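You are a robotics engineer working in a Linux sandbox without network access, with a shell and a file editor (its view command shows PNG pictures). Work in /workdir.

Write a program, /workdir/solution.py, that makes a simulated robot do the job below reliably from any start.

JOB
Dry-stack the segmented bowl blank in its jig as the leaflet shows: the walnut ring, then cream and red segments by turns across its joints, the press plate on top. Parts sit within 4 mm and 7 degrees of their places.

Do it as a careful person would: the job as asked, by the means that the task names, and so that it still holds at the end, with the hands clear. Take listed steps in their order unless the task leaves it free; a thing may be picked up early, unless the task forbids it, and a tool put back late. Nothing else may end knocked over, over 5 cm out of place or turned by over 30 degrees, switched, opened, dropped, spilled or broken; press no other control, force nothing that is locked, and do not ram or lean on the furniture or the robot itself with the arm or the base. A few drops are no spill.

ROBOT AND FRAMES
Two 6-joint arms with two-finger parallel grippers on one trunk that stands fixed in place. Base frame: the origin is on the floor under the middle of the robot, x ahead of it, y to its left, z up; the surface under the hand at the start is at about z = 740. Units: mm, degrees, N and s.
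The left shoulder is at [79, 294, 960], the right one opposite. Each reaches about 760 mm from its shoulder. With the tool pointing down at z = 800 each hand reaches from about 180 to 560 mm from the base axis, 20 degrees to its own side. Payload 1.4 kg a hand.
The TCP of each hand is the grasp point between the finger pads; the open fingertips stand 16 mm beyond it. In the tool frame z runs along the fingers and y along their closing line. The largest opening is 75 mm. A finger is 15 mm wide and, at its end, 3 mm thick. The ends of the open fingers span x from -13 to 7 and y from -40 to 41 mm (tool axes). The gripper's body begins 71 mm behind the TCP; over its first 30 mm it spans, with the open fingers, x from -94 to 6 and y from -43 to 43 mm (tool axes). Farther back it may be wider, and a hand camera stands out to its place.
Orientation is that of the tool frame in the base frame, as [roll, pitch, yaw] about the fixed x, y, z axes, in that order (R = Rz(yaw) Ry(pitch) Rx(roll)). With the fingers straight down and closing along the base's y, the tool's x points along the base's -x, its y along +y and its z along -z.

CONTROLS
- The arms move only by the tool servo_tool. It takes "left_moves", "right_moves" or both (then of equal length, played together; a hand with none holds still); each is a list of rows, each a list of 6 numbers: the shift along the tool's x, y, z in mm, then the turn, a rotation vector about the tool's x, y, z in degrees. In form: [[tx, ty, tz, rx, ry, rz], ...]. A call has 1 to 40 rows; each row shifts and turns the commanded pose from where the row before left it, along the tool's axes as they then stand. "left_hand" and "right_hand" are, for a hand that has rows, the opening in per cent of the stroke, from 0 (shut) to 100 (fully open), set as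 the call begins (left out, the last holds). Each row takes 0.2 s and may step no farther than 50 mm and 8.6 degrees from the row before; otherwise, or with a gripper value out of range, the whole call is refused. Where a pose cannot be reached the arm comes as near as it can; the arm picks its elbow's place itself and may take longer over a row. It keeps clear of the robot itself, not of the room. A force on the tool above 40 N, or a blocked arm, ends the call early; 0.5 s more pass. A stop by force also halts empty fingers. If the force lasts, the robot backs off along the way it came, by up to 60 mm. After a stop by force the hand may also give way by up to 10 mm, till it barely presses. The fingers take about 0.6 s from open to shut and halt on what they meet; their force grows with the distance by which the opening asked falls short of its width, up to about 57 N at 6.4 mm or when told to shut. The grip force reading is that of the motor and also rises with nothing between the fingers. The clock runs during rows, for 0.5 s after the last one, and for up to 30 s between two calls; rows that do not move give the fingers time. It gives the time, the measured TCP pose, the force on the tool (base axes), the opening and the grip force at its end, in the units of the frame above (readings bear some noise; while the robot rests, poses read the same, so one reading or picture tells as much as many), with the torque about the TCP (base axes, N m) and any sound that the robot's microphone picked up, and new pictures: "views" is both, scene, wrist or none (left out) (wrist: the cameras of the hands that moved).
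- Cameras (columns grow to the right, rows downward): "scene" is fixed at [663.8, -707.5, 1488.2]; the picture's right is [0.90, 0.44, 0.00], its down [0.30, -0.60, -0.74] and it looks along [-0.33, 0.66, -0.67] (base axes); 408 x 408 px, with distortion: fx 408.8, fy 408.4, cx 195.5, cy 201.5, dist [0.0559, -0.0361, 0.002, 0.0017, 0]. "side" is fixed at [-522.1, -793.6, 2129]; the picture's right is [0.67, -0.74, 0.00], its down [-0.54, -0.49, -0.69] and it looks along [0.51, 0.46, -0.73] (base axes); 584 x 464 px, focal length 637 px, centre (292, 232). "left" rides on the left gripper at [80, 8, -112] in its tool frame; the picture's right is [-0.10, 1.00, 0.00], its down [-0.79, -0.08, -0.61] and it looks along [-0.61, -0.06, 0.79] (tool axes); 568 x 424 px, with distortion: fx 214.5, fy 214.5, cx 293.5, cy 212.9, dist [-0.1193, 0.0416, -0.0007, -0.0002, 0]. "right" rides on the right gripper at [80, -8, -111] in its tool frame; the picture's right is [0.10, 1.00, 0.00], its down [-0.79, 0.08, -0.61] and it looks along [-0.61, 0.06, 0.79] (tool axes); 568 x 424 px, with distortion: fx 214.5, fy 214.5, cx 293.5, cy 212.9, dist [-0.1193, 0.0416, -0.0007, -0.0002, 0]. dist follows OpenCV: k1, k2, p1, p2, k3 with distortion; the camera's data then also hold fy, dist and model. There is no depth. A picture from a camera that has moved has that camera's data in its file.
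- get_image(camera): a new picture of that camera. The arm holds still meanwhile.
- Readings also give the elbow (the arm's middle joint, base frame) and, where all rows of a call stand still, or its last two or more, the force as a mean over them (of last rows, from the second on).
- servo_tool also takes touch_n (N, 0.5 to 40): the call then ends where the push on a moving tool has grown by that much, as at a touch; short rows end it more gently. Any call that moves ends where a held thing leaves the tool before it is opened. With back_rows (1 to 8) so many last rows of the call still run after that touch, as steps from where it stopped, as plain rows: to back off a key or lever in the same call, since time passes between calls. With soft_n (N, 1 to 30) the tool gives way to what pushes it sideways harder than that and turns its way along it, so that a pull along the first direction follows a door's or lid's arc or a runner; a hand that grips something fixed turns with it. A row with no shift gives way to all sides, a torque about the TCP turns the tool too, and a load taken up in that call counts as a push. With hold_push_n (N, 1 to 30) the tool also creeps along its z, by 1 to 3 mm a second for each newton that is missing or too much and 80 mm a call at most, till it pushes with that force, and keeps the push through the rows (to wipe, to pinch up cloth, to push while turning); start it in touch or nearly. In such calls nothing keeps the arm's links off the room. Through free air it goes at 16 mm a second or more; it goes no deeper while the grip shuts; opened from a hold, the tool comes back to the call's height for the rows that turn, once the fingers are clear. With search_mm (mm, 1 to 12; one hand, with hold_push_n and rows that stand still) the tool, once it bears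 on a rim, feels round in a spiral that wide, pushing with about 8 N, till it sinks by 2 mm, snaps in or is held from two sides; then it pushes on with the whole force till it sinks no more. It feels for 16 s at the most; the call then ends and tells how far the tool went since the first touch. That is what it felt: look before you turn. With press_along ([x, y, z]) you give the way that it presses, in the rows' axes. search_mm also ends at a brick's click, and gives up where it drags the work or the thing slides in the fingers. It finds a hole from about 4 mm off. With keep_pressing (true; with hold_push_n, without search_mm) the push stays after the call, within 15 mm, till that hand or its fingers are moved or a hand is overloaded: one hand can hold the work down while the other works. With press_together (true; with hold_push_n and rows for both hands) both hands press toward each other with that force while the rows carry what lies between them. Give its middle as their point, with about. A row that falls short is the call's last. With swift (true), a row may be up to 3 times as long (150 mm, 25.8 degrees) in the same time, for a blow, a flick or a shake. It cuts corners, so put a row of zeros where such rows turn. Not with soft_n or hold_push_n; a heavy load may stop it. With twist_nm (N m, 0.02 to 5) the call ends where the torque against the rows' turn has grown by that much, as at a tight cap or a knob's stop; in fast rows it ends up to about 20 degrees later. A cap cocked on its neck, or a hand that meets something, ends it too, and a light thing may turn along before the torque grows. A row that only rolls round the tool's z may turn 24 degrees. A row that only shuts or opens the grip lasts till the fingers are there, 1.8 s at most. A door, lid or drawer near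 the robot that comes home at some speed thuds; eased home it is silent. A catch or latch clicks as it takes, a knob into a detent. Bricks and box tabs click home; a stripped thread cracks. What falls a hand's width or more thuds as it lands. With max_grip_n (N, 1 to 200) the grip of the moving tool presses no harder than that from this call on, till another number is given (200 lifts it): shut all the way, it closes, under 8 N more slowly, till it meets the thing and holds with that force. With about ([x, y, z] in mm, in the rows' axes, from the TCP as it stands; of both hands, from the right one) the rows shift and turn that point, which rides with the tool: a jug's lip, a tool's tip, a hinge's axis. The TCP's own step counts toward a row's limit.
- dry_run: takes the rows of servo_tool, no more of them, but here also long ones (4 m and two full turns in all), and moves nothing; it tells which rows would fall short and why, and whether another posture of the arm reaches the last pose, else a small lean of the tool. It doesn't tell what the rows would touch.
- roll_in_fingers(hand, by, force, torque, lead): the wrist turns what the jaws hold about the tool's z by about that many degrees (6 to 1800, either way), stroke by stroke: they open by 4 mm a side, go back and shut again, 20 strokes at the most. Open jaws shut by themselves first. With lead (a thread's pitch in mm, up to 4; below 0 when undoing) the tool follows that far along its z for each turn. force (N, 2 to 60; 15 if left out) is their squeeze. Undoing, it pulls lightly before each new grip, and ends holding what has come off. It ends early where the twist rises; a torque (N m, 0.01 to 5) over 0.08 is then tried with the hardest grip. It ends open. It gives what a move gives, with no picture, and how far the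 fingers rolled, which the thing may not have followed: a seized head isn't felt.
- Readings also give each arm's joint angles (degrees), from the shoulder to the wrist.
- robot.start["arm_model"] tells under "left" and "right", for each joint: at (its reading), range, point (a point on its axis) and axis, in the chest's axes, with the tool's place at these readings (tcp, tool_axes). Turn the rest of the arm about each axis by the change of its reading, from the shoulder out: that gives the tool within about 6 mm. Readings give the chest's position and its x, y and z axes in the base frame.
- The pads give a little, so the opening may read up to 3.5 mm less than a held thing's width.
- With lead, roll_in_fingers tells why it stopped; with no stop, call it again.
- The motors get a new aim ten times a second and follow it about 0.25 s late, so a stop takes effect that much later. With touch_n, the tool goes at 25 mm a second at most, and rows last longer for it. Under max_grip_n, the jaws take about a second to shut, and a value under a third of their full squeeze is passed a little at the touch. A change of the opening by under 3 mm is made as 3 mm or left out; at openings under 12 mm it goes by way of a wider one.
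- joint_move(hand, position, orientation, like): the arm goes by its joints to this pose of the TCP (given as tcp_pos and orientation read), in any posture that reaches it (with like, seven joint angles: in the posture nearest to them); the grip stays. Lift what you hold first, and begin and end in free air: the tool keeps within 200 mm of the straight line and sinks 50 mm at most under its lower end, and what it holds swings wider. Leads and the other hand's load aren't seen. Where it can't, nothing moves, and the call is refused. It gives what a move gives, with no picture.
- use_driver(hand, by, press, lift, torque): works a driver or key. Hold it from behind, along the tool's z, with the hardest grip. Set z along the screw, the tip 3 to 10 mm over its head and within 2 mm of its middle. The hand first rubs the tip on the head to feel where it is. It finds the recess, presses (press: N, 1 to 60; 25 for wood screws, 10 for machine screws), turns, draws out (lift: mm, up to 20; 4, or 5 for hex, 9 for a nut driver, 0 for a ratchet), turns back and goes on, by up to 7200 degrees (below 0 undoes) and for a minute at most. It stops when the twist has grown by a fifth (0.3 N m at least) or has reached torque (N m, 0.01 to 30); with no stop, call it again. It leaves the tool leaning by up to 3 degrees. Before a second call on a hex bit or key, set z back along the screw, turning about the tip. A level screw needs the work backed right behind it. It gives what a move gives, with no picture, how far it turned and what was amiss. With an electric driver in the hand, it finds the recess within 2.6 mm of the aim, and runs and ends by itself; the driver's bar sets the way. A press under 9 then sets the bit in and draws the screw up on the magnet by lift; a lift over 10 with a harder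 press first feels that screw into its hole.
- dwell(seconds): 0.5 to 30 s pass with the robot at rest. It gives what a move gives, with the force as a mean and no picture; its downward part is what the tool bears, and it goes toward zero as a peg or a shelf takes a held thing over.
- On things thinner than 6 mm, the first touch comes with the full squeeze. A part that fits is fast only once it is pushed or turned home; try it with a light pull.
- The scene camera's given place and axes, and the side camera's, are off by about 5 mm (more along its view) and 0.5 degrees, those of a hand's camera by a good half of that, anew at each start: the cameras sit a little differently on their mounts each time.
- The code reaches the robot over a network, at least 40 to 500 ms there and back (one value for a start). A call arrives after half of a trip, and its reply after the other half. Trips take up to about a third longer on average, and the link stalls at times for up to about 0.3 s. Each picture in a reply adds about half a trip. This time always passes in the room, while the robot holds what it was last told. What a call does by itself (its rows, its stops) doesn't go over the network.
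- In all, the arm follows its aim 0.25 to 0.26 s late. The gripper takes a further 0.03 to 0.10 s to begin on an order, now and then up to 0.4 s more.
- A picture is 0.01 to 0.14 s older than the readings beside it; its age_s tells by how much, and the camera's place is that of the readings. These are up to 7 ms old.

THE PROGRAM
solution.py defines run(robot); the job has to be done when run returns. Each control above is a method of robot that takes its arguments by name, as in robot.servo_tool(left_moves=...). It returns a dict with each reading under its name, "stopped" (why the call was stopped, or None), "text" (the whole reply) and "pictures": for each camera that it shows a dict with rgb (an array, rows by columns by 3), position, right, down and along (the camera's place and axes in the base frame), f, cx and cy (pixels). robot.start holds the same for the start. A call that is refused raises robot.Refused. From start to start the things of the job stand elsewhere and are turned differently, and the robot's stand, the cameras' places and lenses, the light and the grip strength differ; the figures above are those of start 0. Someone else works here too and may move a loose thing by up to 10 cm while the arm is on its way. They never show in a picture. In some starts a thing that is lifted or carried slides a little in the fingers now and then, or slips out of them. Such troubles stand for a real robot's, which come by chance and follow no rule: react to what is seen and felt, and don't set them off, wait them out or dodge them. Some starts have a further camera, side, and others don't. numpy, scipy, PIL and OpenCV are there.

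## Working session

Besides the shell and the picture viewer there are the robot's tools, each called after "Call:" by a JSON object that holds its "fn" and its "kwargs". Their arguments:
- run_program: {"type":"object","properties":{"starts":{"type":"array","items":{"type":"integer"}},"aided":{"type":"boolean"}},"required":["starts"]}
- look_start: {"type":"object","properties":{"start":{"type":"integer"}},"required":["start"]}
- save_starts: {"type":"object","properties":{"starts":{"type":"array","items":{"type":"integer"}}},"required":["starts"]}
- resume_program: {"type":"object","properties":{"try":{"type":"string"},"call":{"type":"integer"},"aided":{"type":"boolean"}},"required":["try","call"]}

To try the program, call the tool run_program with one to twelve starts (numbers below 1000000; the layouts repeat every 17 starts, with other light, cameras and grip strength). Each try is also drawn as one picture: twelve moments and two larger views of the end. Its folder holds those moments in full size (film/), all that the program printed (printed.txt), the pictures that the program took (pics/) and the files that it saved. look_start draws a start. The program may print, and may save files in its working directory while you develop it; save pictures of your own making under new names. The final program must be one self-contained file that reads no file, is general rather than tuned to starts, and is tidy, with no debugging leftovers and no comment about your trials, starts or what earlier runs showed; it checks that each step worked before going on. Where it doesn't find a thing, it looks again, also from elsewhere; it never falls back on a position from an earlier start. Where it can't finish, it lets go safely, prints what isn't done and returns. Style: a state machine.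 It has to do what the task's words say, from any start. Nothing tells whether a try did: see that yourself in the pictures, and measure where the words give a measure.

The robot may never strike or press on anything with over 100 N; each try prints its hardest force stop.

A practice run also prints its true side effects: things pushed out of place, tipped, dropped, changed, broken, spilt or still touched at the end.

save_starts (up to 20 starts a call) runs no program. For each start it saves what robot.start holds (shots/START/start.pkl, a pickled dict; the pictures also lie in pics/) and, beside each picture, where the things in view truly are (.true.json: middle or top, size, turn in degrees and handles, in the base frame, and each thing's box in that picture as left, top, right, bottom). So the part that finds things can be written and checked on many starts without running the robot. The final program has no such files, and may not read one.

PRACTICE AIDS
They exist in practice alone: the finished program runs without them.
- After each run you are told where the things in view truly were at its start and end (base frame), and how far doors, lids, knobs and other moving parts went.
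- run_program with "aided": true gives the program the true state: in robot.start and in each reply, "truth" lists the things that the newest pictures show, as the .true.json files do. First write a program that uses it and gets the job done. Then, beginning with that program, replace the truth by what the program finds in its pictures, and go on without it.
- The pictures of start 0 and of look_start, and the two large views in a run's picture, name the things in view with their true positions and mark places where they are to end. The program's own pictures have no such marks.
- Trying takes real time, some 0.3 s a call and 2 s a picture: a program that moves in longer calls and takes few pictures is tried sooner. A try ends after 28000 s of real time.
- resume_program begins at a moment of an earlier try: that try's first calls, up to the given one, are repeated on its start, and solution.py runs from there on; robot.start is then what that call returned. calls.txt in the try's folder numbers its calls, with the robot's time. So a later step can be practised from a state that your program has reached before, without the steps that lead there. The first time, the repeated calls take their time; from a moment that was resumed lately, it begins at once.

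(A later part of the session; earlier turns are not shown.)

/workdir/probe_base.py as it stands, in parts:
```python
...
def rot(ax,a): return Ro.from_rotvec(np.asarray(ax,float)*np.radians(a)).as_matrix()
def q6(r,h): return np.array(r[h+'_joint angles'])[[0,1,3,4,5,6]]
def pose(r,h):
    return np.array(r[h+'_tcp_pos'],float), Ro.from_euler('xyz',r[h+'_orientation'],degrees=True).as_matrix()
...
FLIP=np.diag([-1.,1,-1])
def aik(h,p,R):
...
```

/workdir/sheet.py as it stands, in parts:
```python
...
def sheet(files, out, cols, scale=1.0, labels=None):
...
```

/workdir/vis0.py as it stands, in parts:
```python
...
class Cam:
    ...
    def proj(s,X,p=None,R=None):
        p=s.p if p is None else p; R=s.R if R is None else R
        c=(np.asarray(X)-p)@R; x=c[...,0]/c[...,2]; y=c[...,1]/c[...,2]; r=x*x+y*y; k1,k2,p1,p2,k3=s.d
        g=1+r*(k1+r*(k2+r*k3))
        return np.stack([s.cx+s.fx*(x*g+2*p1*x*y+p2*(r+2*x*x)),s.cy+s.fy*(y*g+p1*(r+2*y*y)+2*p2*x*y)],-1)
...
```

```bash
cd /workdir && cat jig0.py && cat hid0.py && cat sheet.py truth.py plot.py && cat solution.py
```

```text
from vis0 import *; from sheet import *
import sys
def model(g,cpos):
    ai,ao,h=g[:3]
    out=[]
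    P,T,N=circ(85,0); out.append((P,T,N,-1))
    for ap,sg in((ao,1),(ai,-1)):
        P,T,N=octa(ap,0,0); vis=np.sum((cpos-P)*N,1)*sg>0
        P[:,2]=np.where(vis,0,h); out.append((P,T,N*sg,1))
    return np.vstack([o[0] for o in out]),np.vstack([o[1] for o in out]),np.vstack([o[2] for o in out]),np.concatenate([np.full(len(o[0]),o[3]) for o in out])
def measure(c,ch,p,R,g,rad):
    P,T,N,pol=model(g,p)
    u=c.proj(P,p,R); t=c.proj(P+T*.1,p,R)-u; t/=np.linalg.norm(t,axis=1)[:,None]; n=np.c_[-t[:,1],t[:,0]]
    n*=np.sign(np.sum(n*(c.proj(P+N*.1,p,R)-u),1))[:,None]
    s=np.arange(-rad-1,rad+1.01,.25)
    pr=0
    for k in(-1,0,1):
        X=u[:,None]+s[None,:,None]*n[:,None]+k*t[:,None]; pr=pr+map_coordinates(ch,[X[...,1],X[...,0]],order=3,prefilter=False,mode='nearest')/3
    d=(pr[:,8:]-pr[:,:-8])*pol[:,None]; ss=s[4:-4]
    i=np.argmax(d,1).clip(1,len(ss)-2); k=np.arange(len(i))
    a,b,cc=d[k,i-1],d[k,i],d[k,i+1]; off=ss[i]+.25*np.clip(.5*(a-cc)/(a-2*b+cc-1e-9),-1,1)
    ok=(b>25)&(u[:,0]>3)&(u[:,0]<564)&(u[:,1]>3)&(u[:,1]<420)
    return u+off[:,None]*n,n,ok
def res(c,p,R,g,m):
    P=model(g,p)[0]; return np.sum((c.proj(P,p,R)-m[0])*m[1],1)[m[2]]
def upd(p,R,x): return p+x[:3],Ro.from_rotvec(x[3:]/200).as_matrix()@R
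def fit(c,p,R,g):
    from scipy.ndimage import spline_filter
    ch=spline_filter(c.rgb[...,2].astype(float))
    rgb=c.rgb.astype(float); m=((rgb[...,0]-rgb[...,2])/(rgb[...,0]+1)>.5)&(rgb[...,1]/(rgb[...,0]+1)<.68)&(rgb[...,1]/(rgb[...,0]+1)>.35)&(rgb[...,0]>90)
    mb=cv2.GaussianBlur(m.astype(np.float32),(0,0),2)
    P=octa((g[0]+g[1])/2,g[2],0)[0]; best=(-1,)
    for rx in np.arange(-9,9.1,.75):
        for ry in np.arange(-9,9.1,.75):
            R2=R@Ro.from_rotvec([rx,ry,0],degrees=True).as_matrix(); u=c.proj(P,p,R2)
            sc=map_coordinates(mb,[u[:,1],u[:,0]],order=1).mean()
            if sc>best[0]: best=(sc,R2)
    R=best[1]
    for rad in(8,6,4,3,2,2):
        me=measure(c,ch,p,R,g,rad)
        x=least_squares(lambda x:np.r_[res(c,*upd(p,R,x),g,me),x*.02],np.zeros(6),loss='soft_l1',f_scale=.3).x
        p,R=upd(p,R,x)
    return p,R,me
if __name__=='__main__':
  for run in sys.argv[1:]:
    L=pickle.load(open(f'runs/{run}/log.pkl','rb'))
    jt=[t for l in L for t in l[4]['truth'] if t['name']=='ring jig'][0]
    J=np.array([*jt['centre'][:2],758]); RJ=rot([0,0,1],jt['yaw'])
    g=np.array([60,66.,5]); F=[]
    for l in L:
        r=l[4]
        if not r['pictures']: continue
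        c=Cam(r['pictures'][l[0]]); F.append([l,c,RJ.T@(c.p-J),RJ.T@c.R,None])
    for it in range(2):
        for f in F: f[2:]=fit(f[1],f[2],f[3],g)
        G=[f for f in F if np.median(np.abs(res(f[1],f[2],f[3],g,f[4])))<.8]
        from scipy.linalg import block_diag
        sp=np.hstack([np.ones((sum(f[4][2].sum() for f in G),3)),block_diag(*[np.ones((f[4][2].sum(),6)) for f in G])])
        o=least_squares(lambda x:np.concatenate([res(f[1],*upd(f[2],f[3],x[3+6*i:9+6*i]),g+x[:3],f[4]) for i,f in enumerate(G)]),np.zeros(3+6*len(G)),loss='soft_l1',f_scale=.2,jac_sparsity=sp,max_nfev=15)
        g=g+o.x[:3]; print(g,len(G),np.median(np.abs(o.fun)))
    out=[]
    for f in F:
        f[2:]=fit(f[1],f[2],f[3],g); l,c,p,R,me=f
        p=RJ@p+J; R=RJ@R; e=np.median(np.abs(res(c,f[2],f[3],g,me)))
        out.append((l,p,R,e,me[2].sum()))
    pickle.dump((out,J,RJ),open(f'runs/{run}/cams.pkl','wb'))
from vis0 import *
import sys
def gtau(K,q):
    p,R,P,A=K.fk(q,True)
    ms=[(1.47,1,(P[1]+P[2])/2),(0.98,2,(P[2]+P[3])/2),(0.47,3,(P[3]+P[5])/2),(0.4,4,P[5]),(0.75,5,p+R@[-35,0,-95])]
    return np.array([sum(A[j]@np.cross((c-P[j])/1000,[0,0,-9.81*m]) for m,k,c in ms if k>=j) for j in range(6)])
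for run in sys.argv[1:]:
    out,J,RJ=pickle.load(open(f'runs/{run}/cams.pkl','rb'))
    st=pickle.load(open(f'shots/{run.split("start")[1]}/start.pkl','rb'))
    for h in('left','right'):
        K=Kin(st,h); D=[o for o in out if o[0][0]==h and o[3]<.2]
        rows=[]
        for l,p,R,e,n in D:
            c=Cam(l[4]['pictures'][h]); pm,Rm=pose(l[4],h)
            rows.append((l[3],l[2],Rm.T@(c.p-pm),Rm.T@c.R,p,R,gtau(K,l[3])))
        cp=np.mean([r[2] for r in rows],0); cR=Ro.from_matrix([r[3] for r in rows]).mean().as_matrix()
        def f(x,mode):
            E=[]
            for q,qc,_,_,p,R,tau in rows:
                dq=x[:6].copy()
                if mode>0: dq+=x[13:19]*tau
                if mode>1: dq+=x[19:25]*np.tanh(tau/np.array([1,.1,.1,.03,.03,.01]))
                if mode>2: dq+=x[25:31]*np.sign(qc-q)
                pt,Rt=K.fk(q+dq)
                pc=pt+Rt@(cp+x[6:9]); Rc=Rt@Ro.from_rotvec(x[9:12],degrees=True).as_matrix()@cR
                # error at the TCP
                dR=R@Rc.T; pT=p+[0,0,x[12]]+dR@(pt-pc)
                E.append(np.r_[pT-pt,4*Ro.from_matrix(dR).as_rotvec(degrees=True)])
            return np.array(E)
        W=np.r_[[.1]*6,[.2]*3,[2]*3,.2,[.1]*18]
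        print(run,h,len(rows),'cam',cp,'raw mean',f(np.zeros(31),0).mean(0),'sd',f(np.zeros(31),0).std(0))
        for mode in range(4):
            x=least_squares(lambda x:np.r_[f(x,mode).ravel(),x*W],np.zeros(31)).x
            print(' m',mode,'rms',f(x,mode).std(0),'off',x[:6],'he',x[6:12],'dz',x[12].round(1))
            if mode>1: print('      flex',x[13:19],'play',x[19:25],'dir',x[25:31])
import cv2, numpy as np, sys
def sheet(files, out, cols, scale=1.0, labels=None):
    ims=[cv2.imread(f) if isinstance(f,str) else f for f in files]
    ims=[cv2.resize(i,None,fx=scale,fy=scale,interpolation=cv2.INTER_CUBIC if scale>1 else cv2.INTER_AREA) for i in ims]
    h=max(i.shape[0] for i in ims); w=max(i.shape[1] for i in ims)
    rows=(len(ims)+cols-1)//cols
    S=np.zeros((rows*h,cols*w,3),np.uint8)
    for k,i in enumerate(ims):
        r,c=divmod(k,cols); S[r*h:r*h+i.shape[0],c*w:c*w+i.shape[1]]=i
        if labels: cv2.putText(S,str(labels[k]),(c*w+4,r*h+16),cv2.FONT_HERSHEY_SIMPLEX,0.5,(0,255,255),1)
    cv2.imwrite(out,S)
import json,glob
def things(i):
    T={}
    for f in glob.glob(f'shots/{i}/pics/*.true.json'):
        for t in json.load(open(f))['things']: T[(t['name'],tuple(t['centre']))]=t
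    return list(T.values())
import cv2, numpy as np
COL=[(255,0,0),(0,140,0),(0,0,255),(200,0,200),(0,150,200),(120,120,0),(0,0,0)]
def plot(series,w=420,h=300,title='',line=True):
    im=np.full((h,w,3),255,np.uint8)
    X=np.concatenate([np.asarray(s[0],float) for s in series]);Y=np.concatenate([np.asarray(s[1],float) for s in series])
    x0,x1,y0,y1=X.min(),X.max()+1e-9,Y.min(),Y.max()+1e-9
    f=lambda x,y:(int(30+(x-x0)/(x1-x0)*(w-40)),int(h-25-(y-y0)/(y1-y0)*(h-45)))
    if y0<0<y1: cv2.line(im,f(x0,0),f(x1,0),(200,200,200))
    if x0<0<x1: cv2.line(im,f(0,y0),f(0,y1),(200,200,200))
    for k,s in enumerate(series):
        P=[f(x,y) for x,y in zip(s[0],s[1])]
        for i,p in enumerate(P):
            cv2.circle(im,p,2,COL[k%7],-1)
            if line and i: cv2.line(im,P[i-1],p,COL[k%7],1,cv2.LINE_AA)
    cv2.putText(im,f'{title} x[{x0:.2f},{x1:.2f}] y[{y0:.2f},{y1:.2f}]',(5,14),cv2.FONT_HERSHEY_SIMPLEX,0.45,(0,0,0),1)
    return im
import numpy as np, pickle
from scipy.spatial.transform import Rotation as Ro
np.set_printoptions(precision=2,suppress=True,linewidth=200)
LOG=[]
def rot(ax,a): return Ro.from_rotvec(np.asarray(ax,float)*np.radians(a)).as_matrix()
def q6(r,h): return np.array(r[h+'_joint angles'])[[0,1,3,4,5,6]]
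def pose(r,h):
    return np.array(r[h+'_tcp_pos'],float), Ro.from_euler('xyz',r[h+'_orientation'],degrees=True).as_matrix()
def down(yaw,lean=0):
    return (Ro.from_euler('z',yaw,degrees=True)*Ro.from_euler('y',lean,degrees=True)).as_matrix()@np.diag([-1.,1,-1])
class Kin:
    def __init__(s,start,h):
        m=start['arm_model'][h]; k=[0,1,3,4,5,6]
        s.at=np.array(m['at'])[k]; s.pt=np.array(m['point'])[k]+[0,0,960]; ax=np.array(m['axis'])[k]; s.ax=ax/np.linalg.norm(ax,axis=1)[:,None]
        s.tcp=np.array(m['tcp'])+[0,0,960]; s.R=Ro.from_matrix(np.array(m['tool_axes']).T).as_matrix(); s.rng=np.array(m['range'])[k]
    def fk(s,q,full=False):
        R=np.eye(3);t=np.zeros(3);P=[];A=[]
        for i in range(6):
            P.append(R@s.pt[i]+t);A.append(R@s.ax[i])
            r=rot(s.ax[i],q[i]-s.at[i]); t=t+R@(s.pt[i]-r@s.pt[i]); R=R@r
        p=R@s.tcp+t
        if full: return p,R@s.R,np.array(P),np.array(A)
        return p,R@s.R
    def ik(s,p,R,q):
        q=np.array(q,float)
        for it in range(80):
            pc,Rc,P,A=s.fk(q,True)
            e=np.r_[p-pc,100*Ro.from_matrix(R@Rc.T).as_rotvec()]
            if np.abs(e).max()<1e-4: break
            J=np.vstack([np.cross(A,pc-P).T,100*A.T])
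            q+=np.degrees(np.linalg.solve(J.T@J+1e-2*np.eye(6),J.T@e))*min(1,30/np.linalg.norm(e))
        return q
class Arm:
    def __init__(s,robot,h):
        s.robot=robot;s.h=h;s.p,s.R=pose(robot.start,h);s.K=Kin(robot.start,h);s.q=q6(robot.start,h)
    def rec(s,r,tag):
        s.q=s.K.ik(s.p,s.R,s.q)
        pm,Rm=pose(r,s.h); qm=s.K.ik(pm,Rm,q6(r,s.h)); s.qm=qm
        print(s.h[0],tag,'qc',s.q.round(1),'q-qc',(qm-s.q).round(2),'err',(pm-s.p).round(1),'F',r[s.h+'_force'],r['stopped'],r['time_s'])
        LOG.append((s.h,tag,s.q.copy(),qm,r))
    def jm(s,p,R,tag='jm'):
        r=s.robot.joint_move(hand=s.h,position=[float(x) for x in p],orientation=[float(x) for x in Ro.from_matrix(R).as_euler('xyz',degrees=True)])
        s.p,s.R=np.array(p,float),R; s.q=q6(r,s.h); s.rec(r,tag); return r
    def rows(s,p,R,step=40,n=1):
        p=np.array(p,float)
        rv=Ro.from_matrix(s.R.T@R).as_rotvec()
        n=int(max(n,np.ceil(np.linalg.norm(p-s.p)/step),np.ceil(np.degrees(np.linalg.norm(rv))/8)))
        rows=[];Rc=s.R
        for i in range(n):
            rows.append([*(Rc.T@(p-s.p)/n),*np.degrees(rv/n)])
            Rc=Rc@Ro.from_rotvec(rv/n).as_matrix()
        s.p,s.R=p,R
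        return [[float(x) for x in r] for r in rows]
    def go(s,p,R,step=40,n=1,tag='go',hold=0,**kw):
        r=s.robot.servo_tool(**{s.h+'_moves':s.rows(p,R,step,n)+[[0]*6]*hold},**kw)
        s.rec(r,tag); return r
    def goq(s,q,**kw):
        return s.go(*s.K.fk(q),**kw)
FLIP=np.diag([-1.,1,-1])
def aik(h,p,R):
    sg=1 if h=='left' else -1
    C=np.asarray(p,float)+R@[-44,0,-166.3]-[60,300*sg,960]
    a=np.arctan2(C[1],C[0])
    M=rot([0,0,1],-np.degrees(a))@R@FLIP
    pit,rol,yaw=Ro.from_matrix(M).as_euler('YXZ')
    r=np.hypot(C[0],C[1])+74*np.sin(pit)-20; z=C[2]+74*np.cos(pit)
    l1,l2=264,np.hypot(245,60); d=np.hypot(r,z)
    if d>l1+l2-1: return None
    bend=np.arccos((d*d-l1*l1-l2*l2)/(2*l1*l2))
    q1=np.arctan2(r,z)-np.arctan2(l2*np.sin(bend),l1+l2*np.cos(bend))
    q2=bend+np.arctan2(60,245)
    return np.degrees([-sg*a,q1,q2,pit+np.pi-q1-q2,np.pi/2+sg*rol,sg*yaw])
def okq(q): return q is not None and q[2]>35 and abs(q[3])<84 and abs(q[5])<114 and 10<q[4]<170
def goj(A,q,**kw):
    q0=A.q.copy(); n=int(max(1,np.ceil(np.abs(q-q0).max()/4))); rows=[]
    for i in range(1,n+1): rows+=A.rows(*A.K.fk(q0+(q-q0)*i/n))
    while len(rows)>36:
        A.robot.servo_tool(**{A.h+'_moves':rows[:36]}); rows=rows[36:]
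    r=A.robot.servo_tool(**{A.h+'_moves':rows+[[0]*6]*3},**kw); A.q=q; A.rec(r,'goj'); return r
def run(robot):
    rng=np.random.default_rng(int(abs(robot.start['left_tcp_pos'][1])*10))
    L=Arm(robot,'left');Rt=Arm(robot,'right')
    T=robot.start['truth']
    J=np.array([t for t in T if t['name']=='ring jig'][0]['centre'])
    Rt.jm([280,-350,1000],down(0))
    for A,sg in((L,1),(Rt,-1)):
        def view(az,r,z,lean,roll=0,hand=100):
            p=np.array([60+r*np.cos(np.radians(az)),300*sg+r*np.sin(np.radians(az)),z]); R=down(az,lean)@rot([0,0,1],roll)
            q=aik(A.h,p,R)
            if okq(q): goj(A,q,views='wrist',**{A.h+'_hand':hand})
            return okq(q)
        az=np.degrees(np.arctan2(J[1]-300*sg,J[0]-60)); rj=np.hypot(J[1]-300*sg,J[0]-60)
        view(-35*sg,300,980,0)
        for roll,lean,dr in((0,-10,0),(80,-15,0),(-80,-15,0),(0,-35,20)):
            while not view(az,rj+dr,890,lean,roll): dr-=10
        for a,r in((-20,400),(-25,260),(25,260),(20,400)):
            view(a*sg,r,940,-3,hand=0)
        parts=[t for t in T if t['name']!='ring jig' and (t['name'][0]=='w')==(sg>0)]
        parts.sort(key=lambda t:-t['tilt']-rng.random())
        for t in parts[:2]:
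            c=np.array(t['centre']); a=np.degrees(np.arctan2(c[1]-300*sg,c[0]-60)); r=np.hypot(c[1]-300*sg,c[0]-60)
            for lean in(0,-10,-20,-30):
                if view(a,max(r,230),850,lean,rng.uniform(-70,70),60): break
        if sg>0:
            for roll in(-50,50): view(22,min(rj+30,450),875,-12,roll)
        goj(A,aik(A.h,[280,350*sg,1000],down(0)))
    pickle.dump(LOG,open('log.pkl','wb'))
    print('\n'*3+' '*3000)
```

View /workdir/start0/pics/000_scene.png

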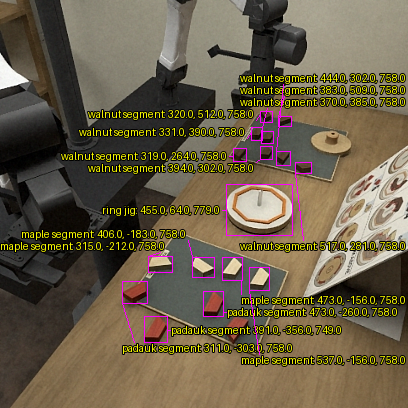

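View /workdir/start0/pics/000_left.png

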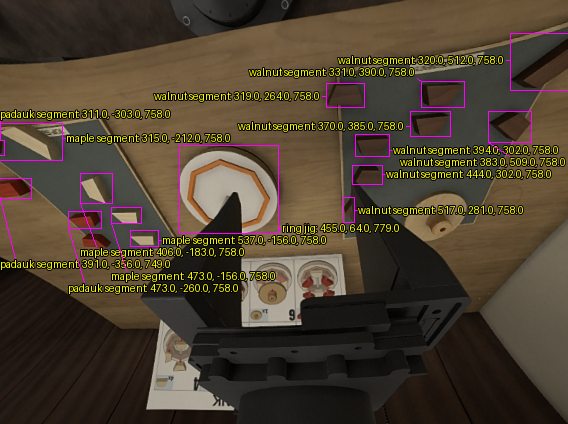

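```bash
cd /workdir && cat > /tmp/a.py <<'E'
import pickle,cv2,sys
sys.path.insert(0,'/workdir')
from sheet import sheet
L=pickle.load(open('runs/008_start11/log.pkl','rb'))
ims=[];lab=[]
for i,l in enumerate(L):
    r=l[4]
    if r['pictures']:
        ims.append(r['pictures'][l[0]]['rgb'][...,::-1].copy()); lab.append(f'{i} {l[0]} {r[l[0]+"_tcp_pos"]}')
print(len(ims))
sheet(ims[:12],'v/a.png',3,1.0,lab[:12]); sheet(ims[12:],'v/b.png',3,1.0,lab[12:])
r=L[3][4]
print(r.keys()); print({k:(v if k!='rgb' else v.shape) for k,v in r['pictures']['left'].items()})
print(r['truth'][:3])
E
python /tmp/a.py
```

```text
24
dict_keys(['stopped', 'text', 'time_s', 'left_tcp_pos', 'left_orientation', 'left_force', 'left_mean force', 'left_torque', 'left_gripper_width', 'left_finger_force', 'left_joint angles', 'left_elbow', 'right_tcp_pos', 'right_orientation', 'right_force', 'right_mean force', 'right_torque', 'right_gripper_width', 'right_finger_force', 'right_joint angles', 'right_elbow', "left joints allow a turn about the tool's z of", 'chest position', 'chest axes', 'truth', 'pictures'])
{'position': array([412.9, 217.3, 991.4]), 'right': array([ 0.9082, -0.3448,  0.2373]), 'down': array([-0.415 , -0.6672,  0.6187]), 'along': array([-0.055 , -0.6603, -0.749 ]), 'f': 214.5, 'cx': 293.5, 'cy': 212.9, 'fy': 214.5, 'dist': array([-0.1193,  0.0416, -0.0007, -0.0002,  0.    ]), 'model': 'radial', 'age_s': 0.038, 'rgb': (424, 568, 3)}
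[{'name': 'ring jig', 'centre': [408.0, 129.0, 779.0], 'size': [170.0, 170.0, 78.0], 'yaw': 95.0, 'tilt': 0, 'foot_top_z': [740.0, 818.0]}, {'name': 'walnut segment', 'centre': [308.0, 330.0, 758.0], 'size': [47.0, 24.0, 18.0], 'yaw': 85.0, 'tilt': 0, 'foot_top_z': [749.0, 767.0]}, {'name': 'walnut segment', 'centre': [331.0, 442.0, 758.0], 'size': [47.0, 24.0, 18.0], 'yaw': -97.0, 'tilt': 0, 'foot_top_z': [749.0, 767.0]}]
```

View /workdir/v/a.png

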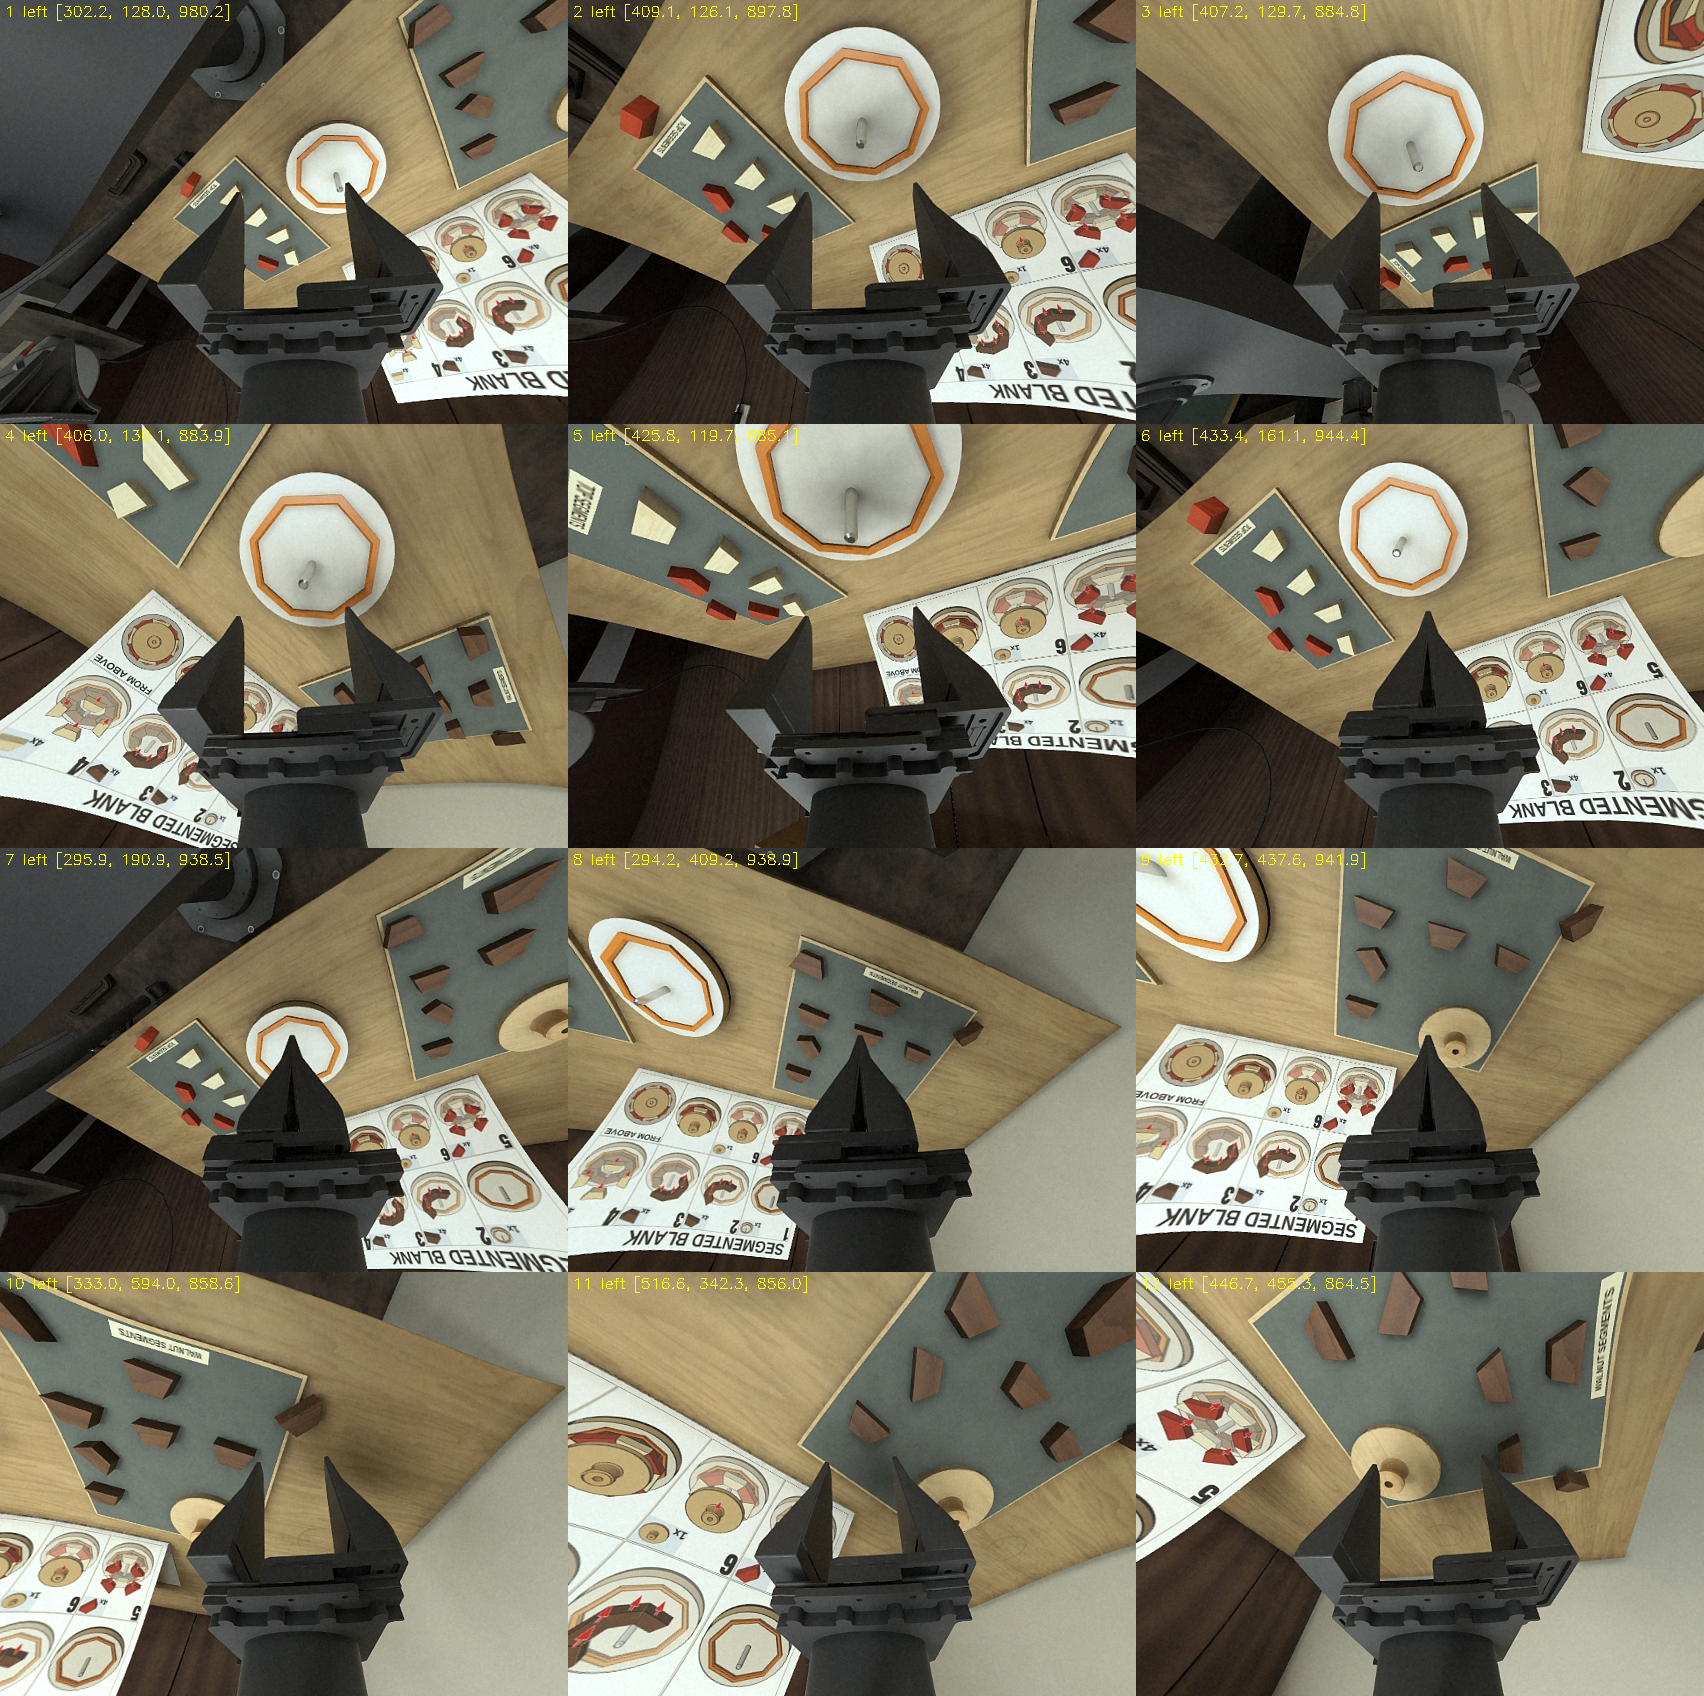

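View /workdir/v/b.png

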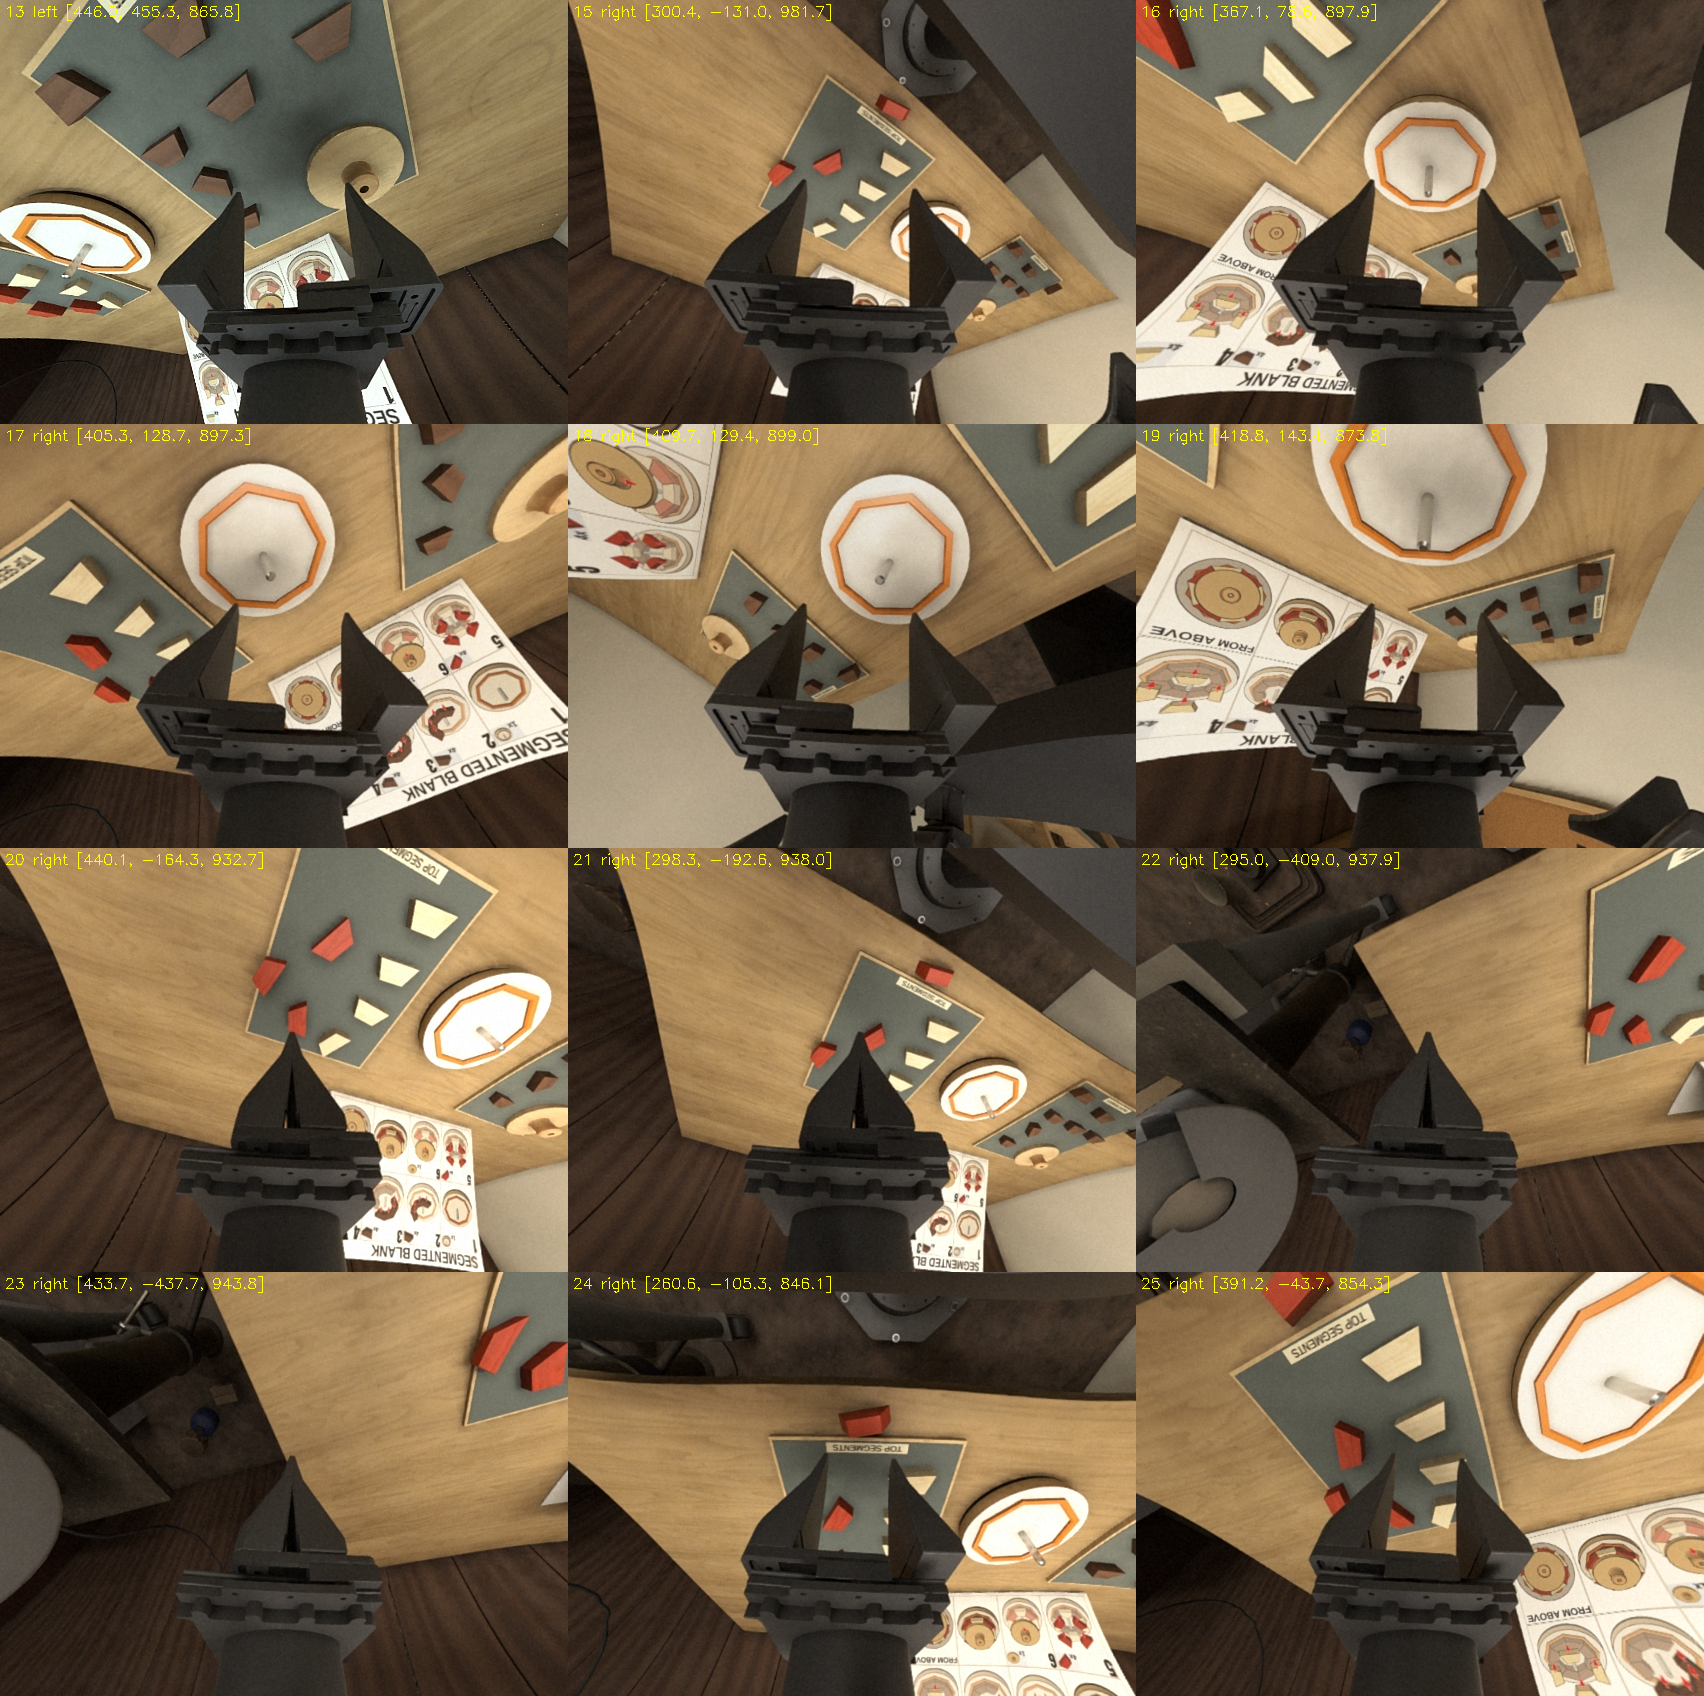

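```bash
cd /workdir && cat > /tmp/a.py <<'E'
import pickle,cv2,sys
sys.path.insert(0,'/workdir')
from sheet import sheet
ims=[]
for i in range(17):
    s=pickle.load(open(f'shots/{i}/start.pkl','rb'))
    ims.append(s['pictures']['scene']['rgb'][60:,:,::-1].copy())
sheet(ims,'v/a.png',5,0.9,list(range(17)))
from probe_base import *
import glob
# closed form vs readings
def fk(sg,q):
    az=-sg*q[0]; a=np.radians
    r=20+264*np.sin(a(q[1]))+245*np.sin(a(q[1]+q[2]))-60*np.cos(a(q[1]+q[2])); z=264*np.cos(a(q[1]))+245*np.cos(a(q[1]+q[2]))+60*np.sin(a(q[1]+q[2]))
    pit=q[1]+q[2]+q[3]-180
    r-=74*np.sin(a(pit)); z-=74*np.cos(a(pit))
    R=rot([0,0,1],az)@rot([0,1,0],pit)@rot([1,0,0],sg*(q[4]-90))@rot([0,0,1],sg*q[5])@FLIP
    return np.array([60+r*np.cos(a(az)),300*sg+r*np.sin(a(az)),960+z])-R@[-44,0,-166.3],R
for h,sg in(('left',1),('right',-1)):
    E=[]
    for f in glob.glob('runs/008*/log.pkl')[:4]:
        for l in pickle.load(open(f,'rb')):
            if l[0]!=h: continue
            p,R=pose(l[4],h); q=q6(l[4],h); pf,Rf=fk(sg,q); E.append(np.r_[p-pf,aik(h,p,R)-q])
    E=np.array(E); print(h,E.mean(0),E.std(0))
E
python /tmp/a.py
```

```text
left [ 0.02 -0.03 -0.02  0.01  0.01 -0.01  0.    0.01  0.  ] [0.22 0.2  0.22 0.04 0.05 0.06 0.05 0.04 0.04]
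right [ 0.02  0.01  0.02 -0.   -0.   -0.   -0.   -0.    0.  ] [0.23 0.24 0.29 0.04 0.07 0.12 0.09 0.04 0.04]
```

View /workdir/v/a.png

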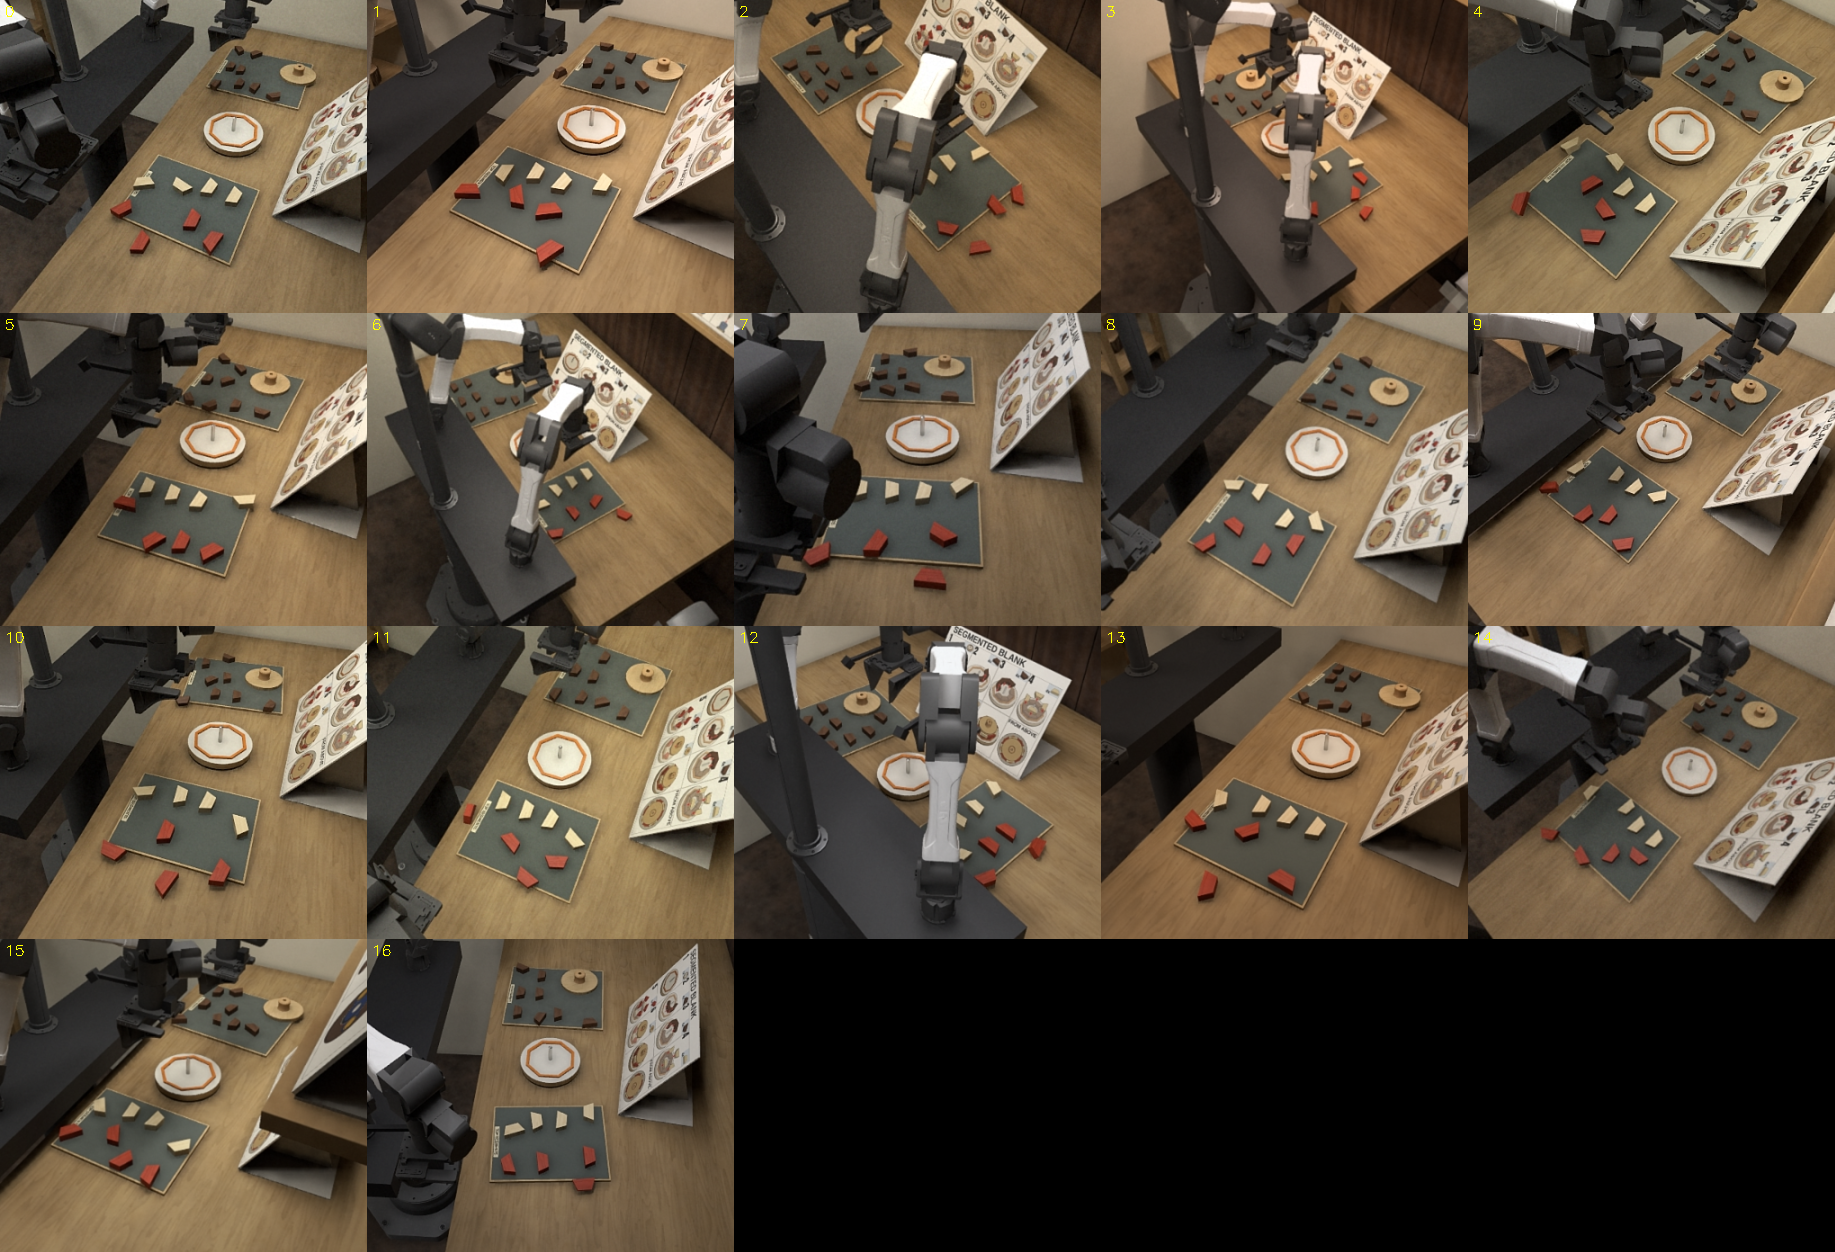

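```bash
cd /workdir && cat > /tmp/a.py <<'E'
import pickle,cv2,sys
sys.path.insert(0,'/workdir')
from vis0 import *; from sheet import sheet
L=pickle.load(open('runs/004_start1/log.pkl','rb'))
ims=[]
for h in('left','right'):
    V=[l for l in L if l[0]==h and l[4]['pictures']]
    print(h,len(V),set(round(l[4][h+'_gripper_width']) for l in V))
    V=[l for l in V if l[4][h+'_gripper_width']>70]
    im=np.mean([l[4]['pictures'][h]['rgb'] for l in V],0)
    im=(255*(im/255)**0.55).astype(np.uint8)
    c=Cam(V[0][4]['pictures'][h]); p,R=pose(V[0][4],h); cp=R.T@(c.p-p); cR=R.T@c.R
    s=4; big=cv2.resize(im[160:370,110:500,::-1],None,fx=s,fy=s,interpolation=cv2.INTER_CUBIC)
    def P(X,col):
        u=c.proj(np.array(X,float),cp,cR)-[110,160]
        cv2.polylines(big,[(((u+.5)*s-.5)*16).astype(np.int32)],False,col,1,cv2.LINE_AA,4)
    for sg in(1,-1):
        y=37.5*sg
        for z in range(16,-71,-10): P([[x,y,z] for x in range(-83,8,10)],(0,255,0))
        for x in range(-83,8,10): P([[x,y,z] for z in range(16,-71,-10)],(0,255,0))
        for z in range(16,-71,-10): P([[7,y+sg*t,z] for t in range(0,31,10)],(0,255,255))
        for t in range(0,31,10): P([[7,y+sg*t,z] for z in range(16,-71,-10)],(0,255,255))
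    ims.append(big)
sheet(ims,'v/a.png',1)
E
python /tmp/a.py
```

```text
left 26 {0, 75, 37, 38}
right 18 {0, 75, 37, 38}
```

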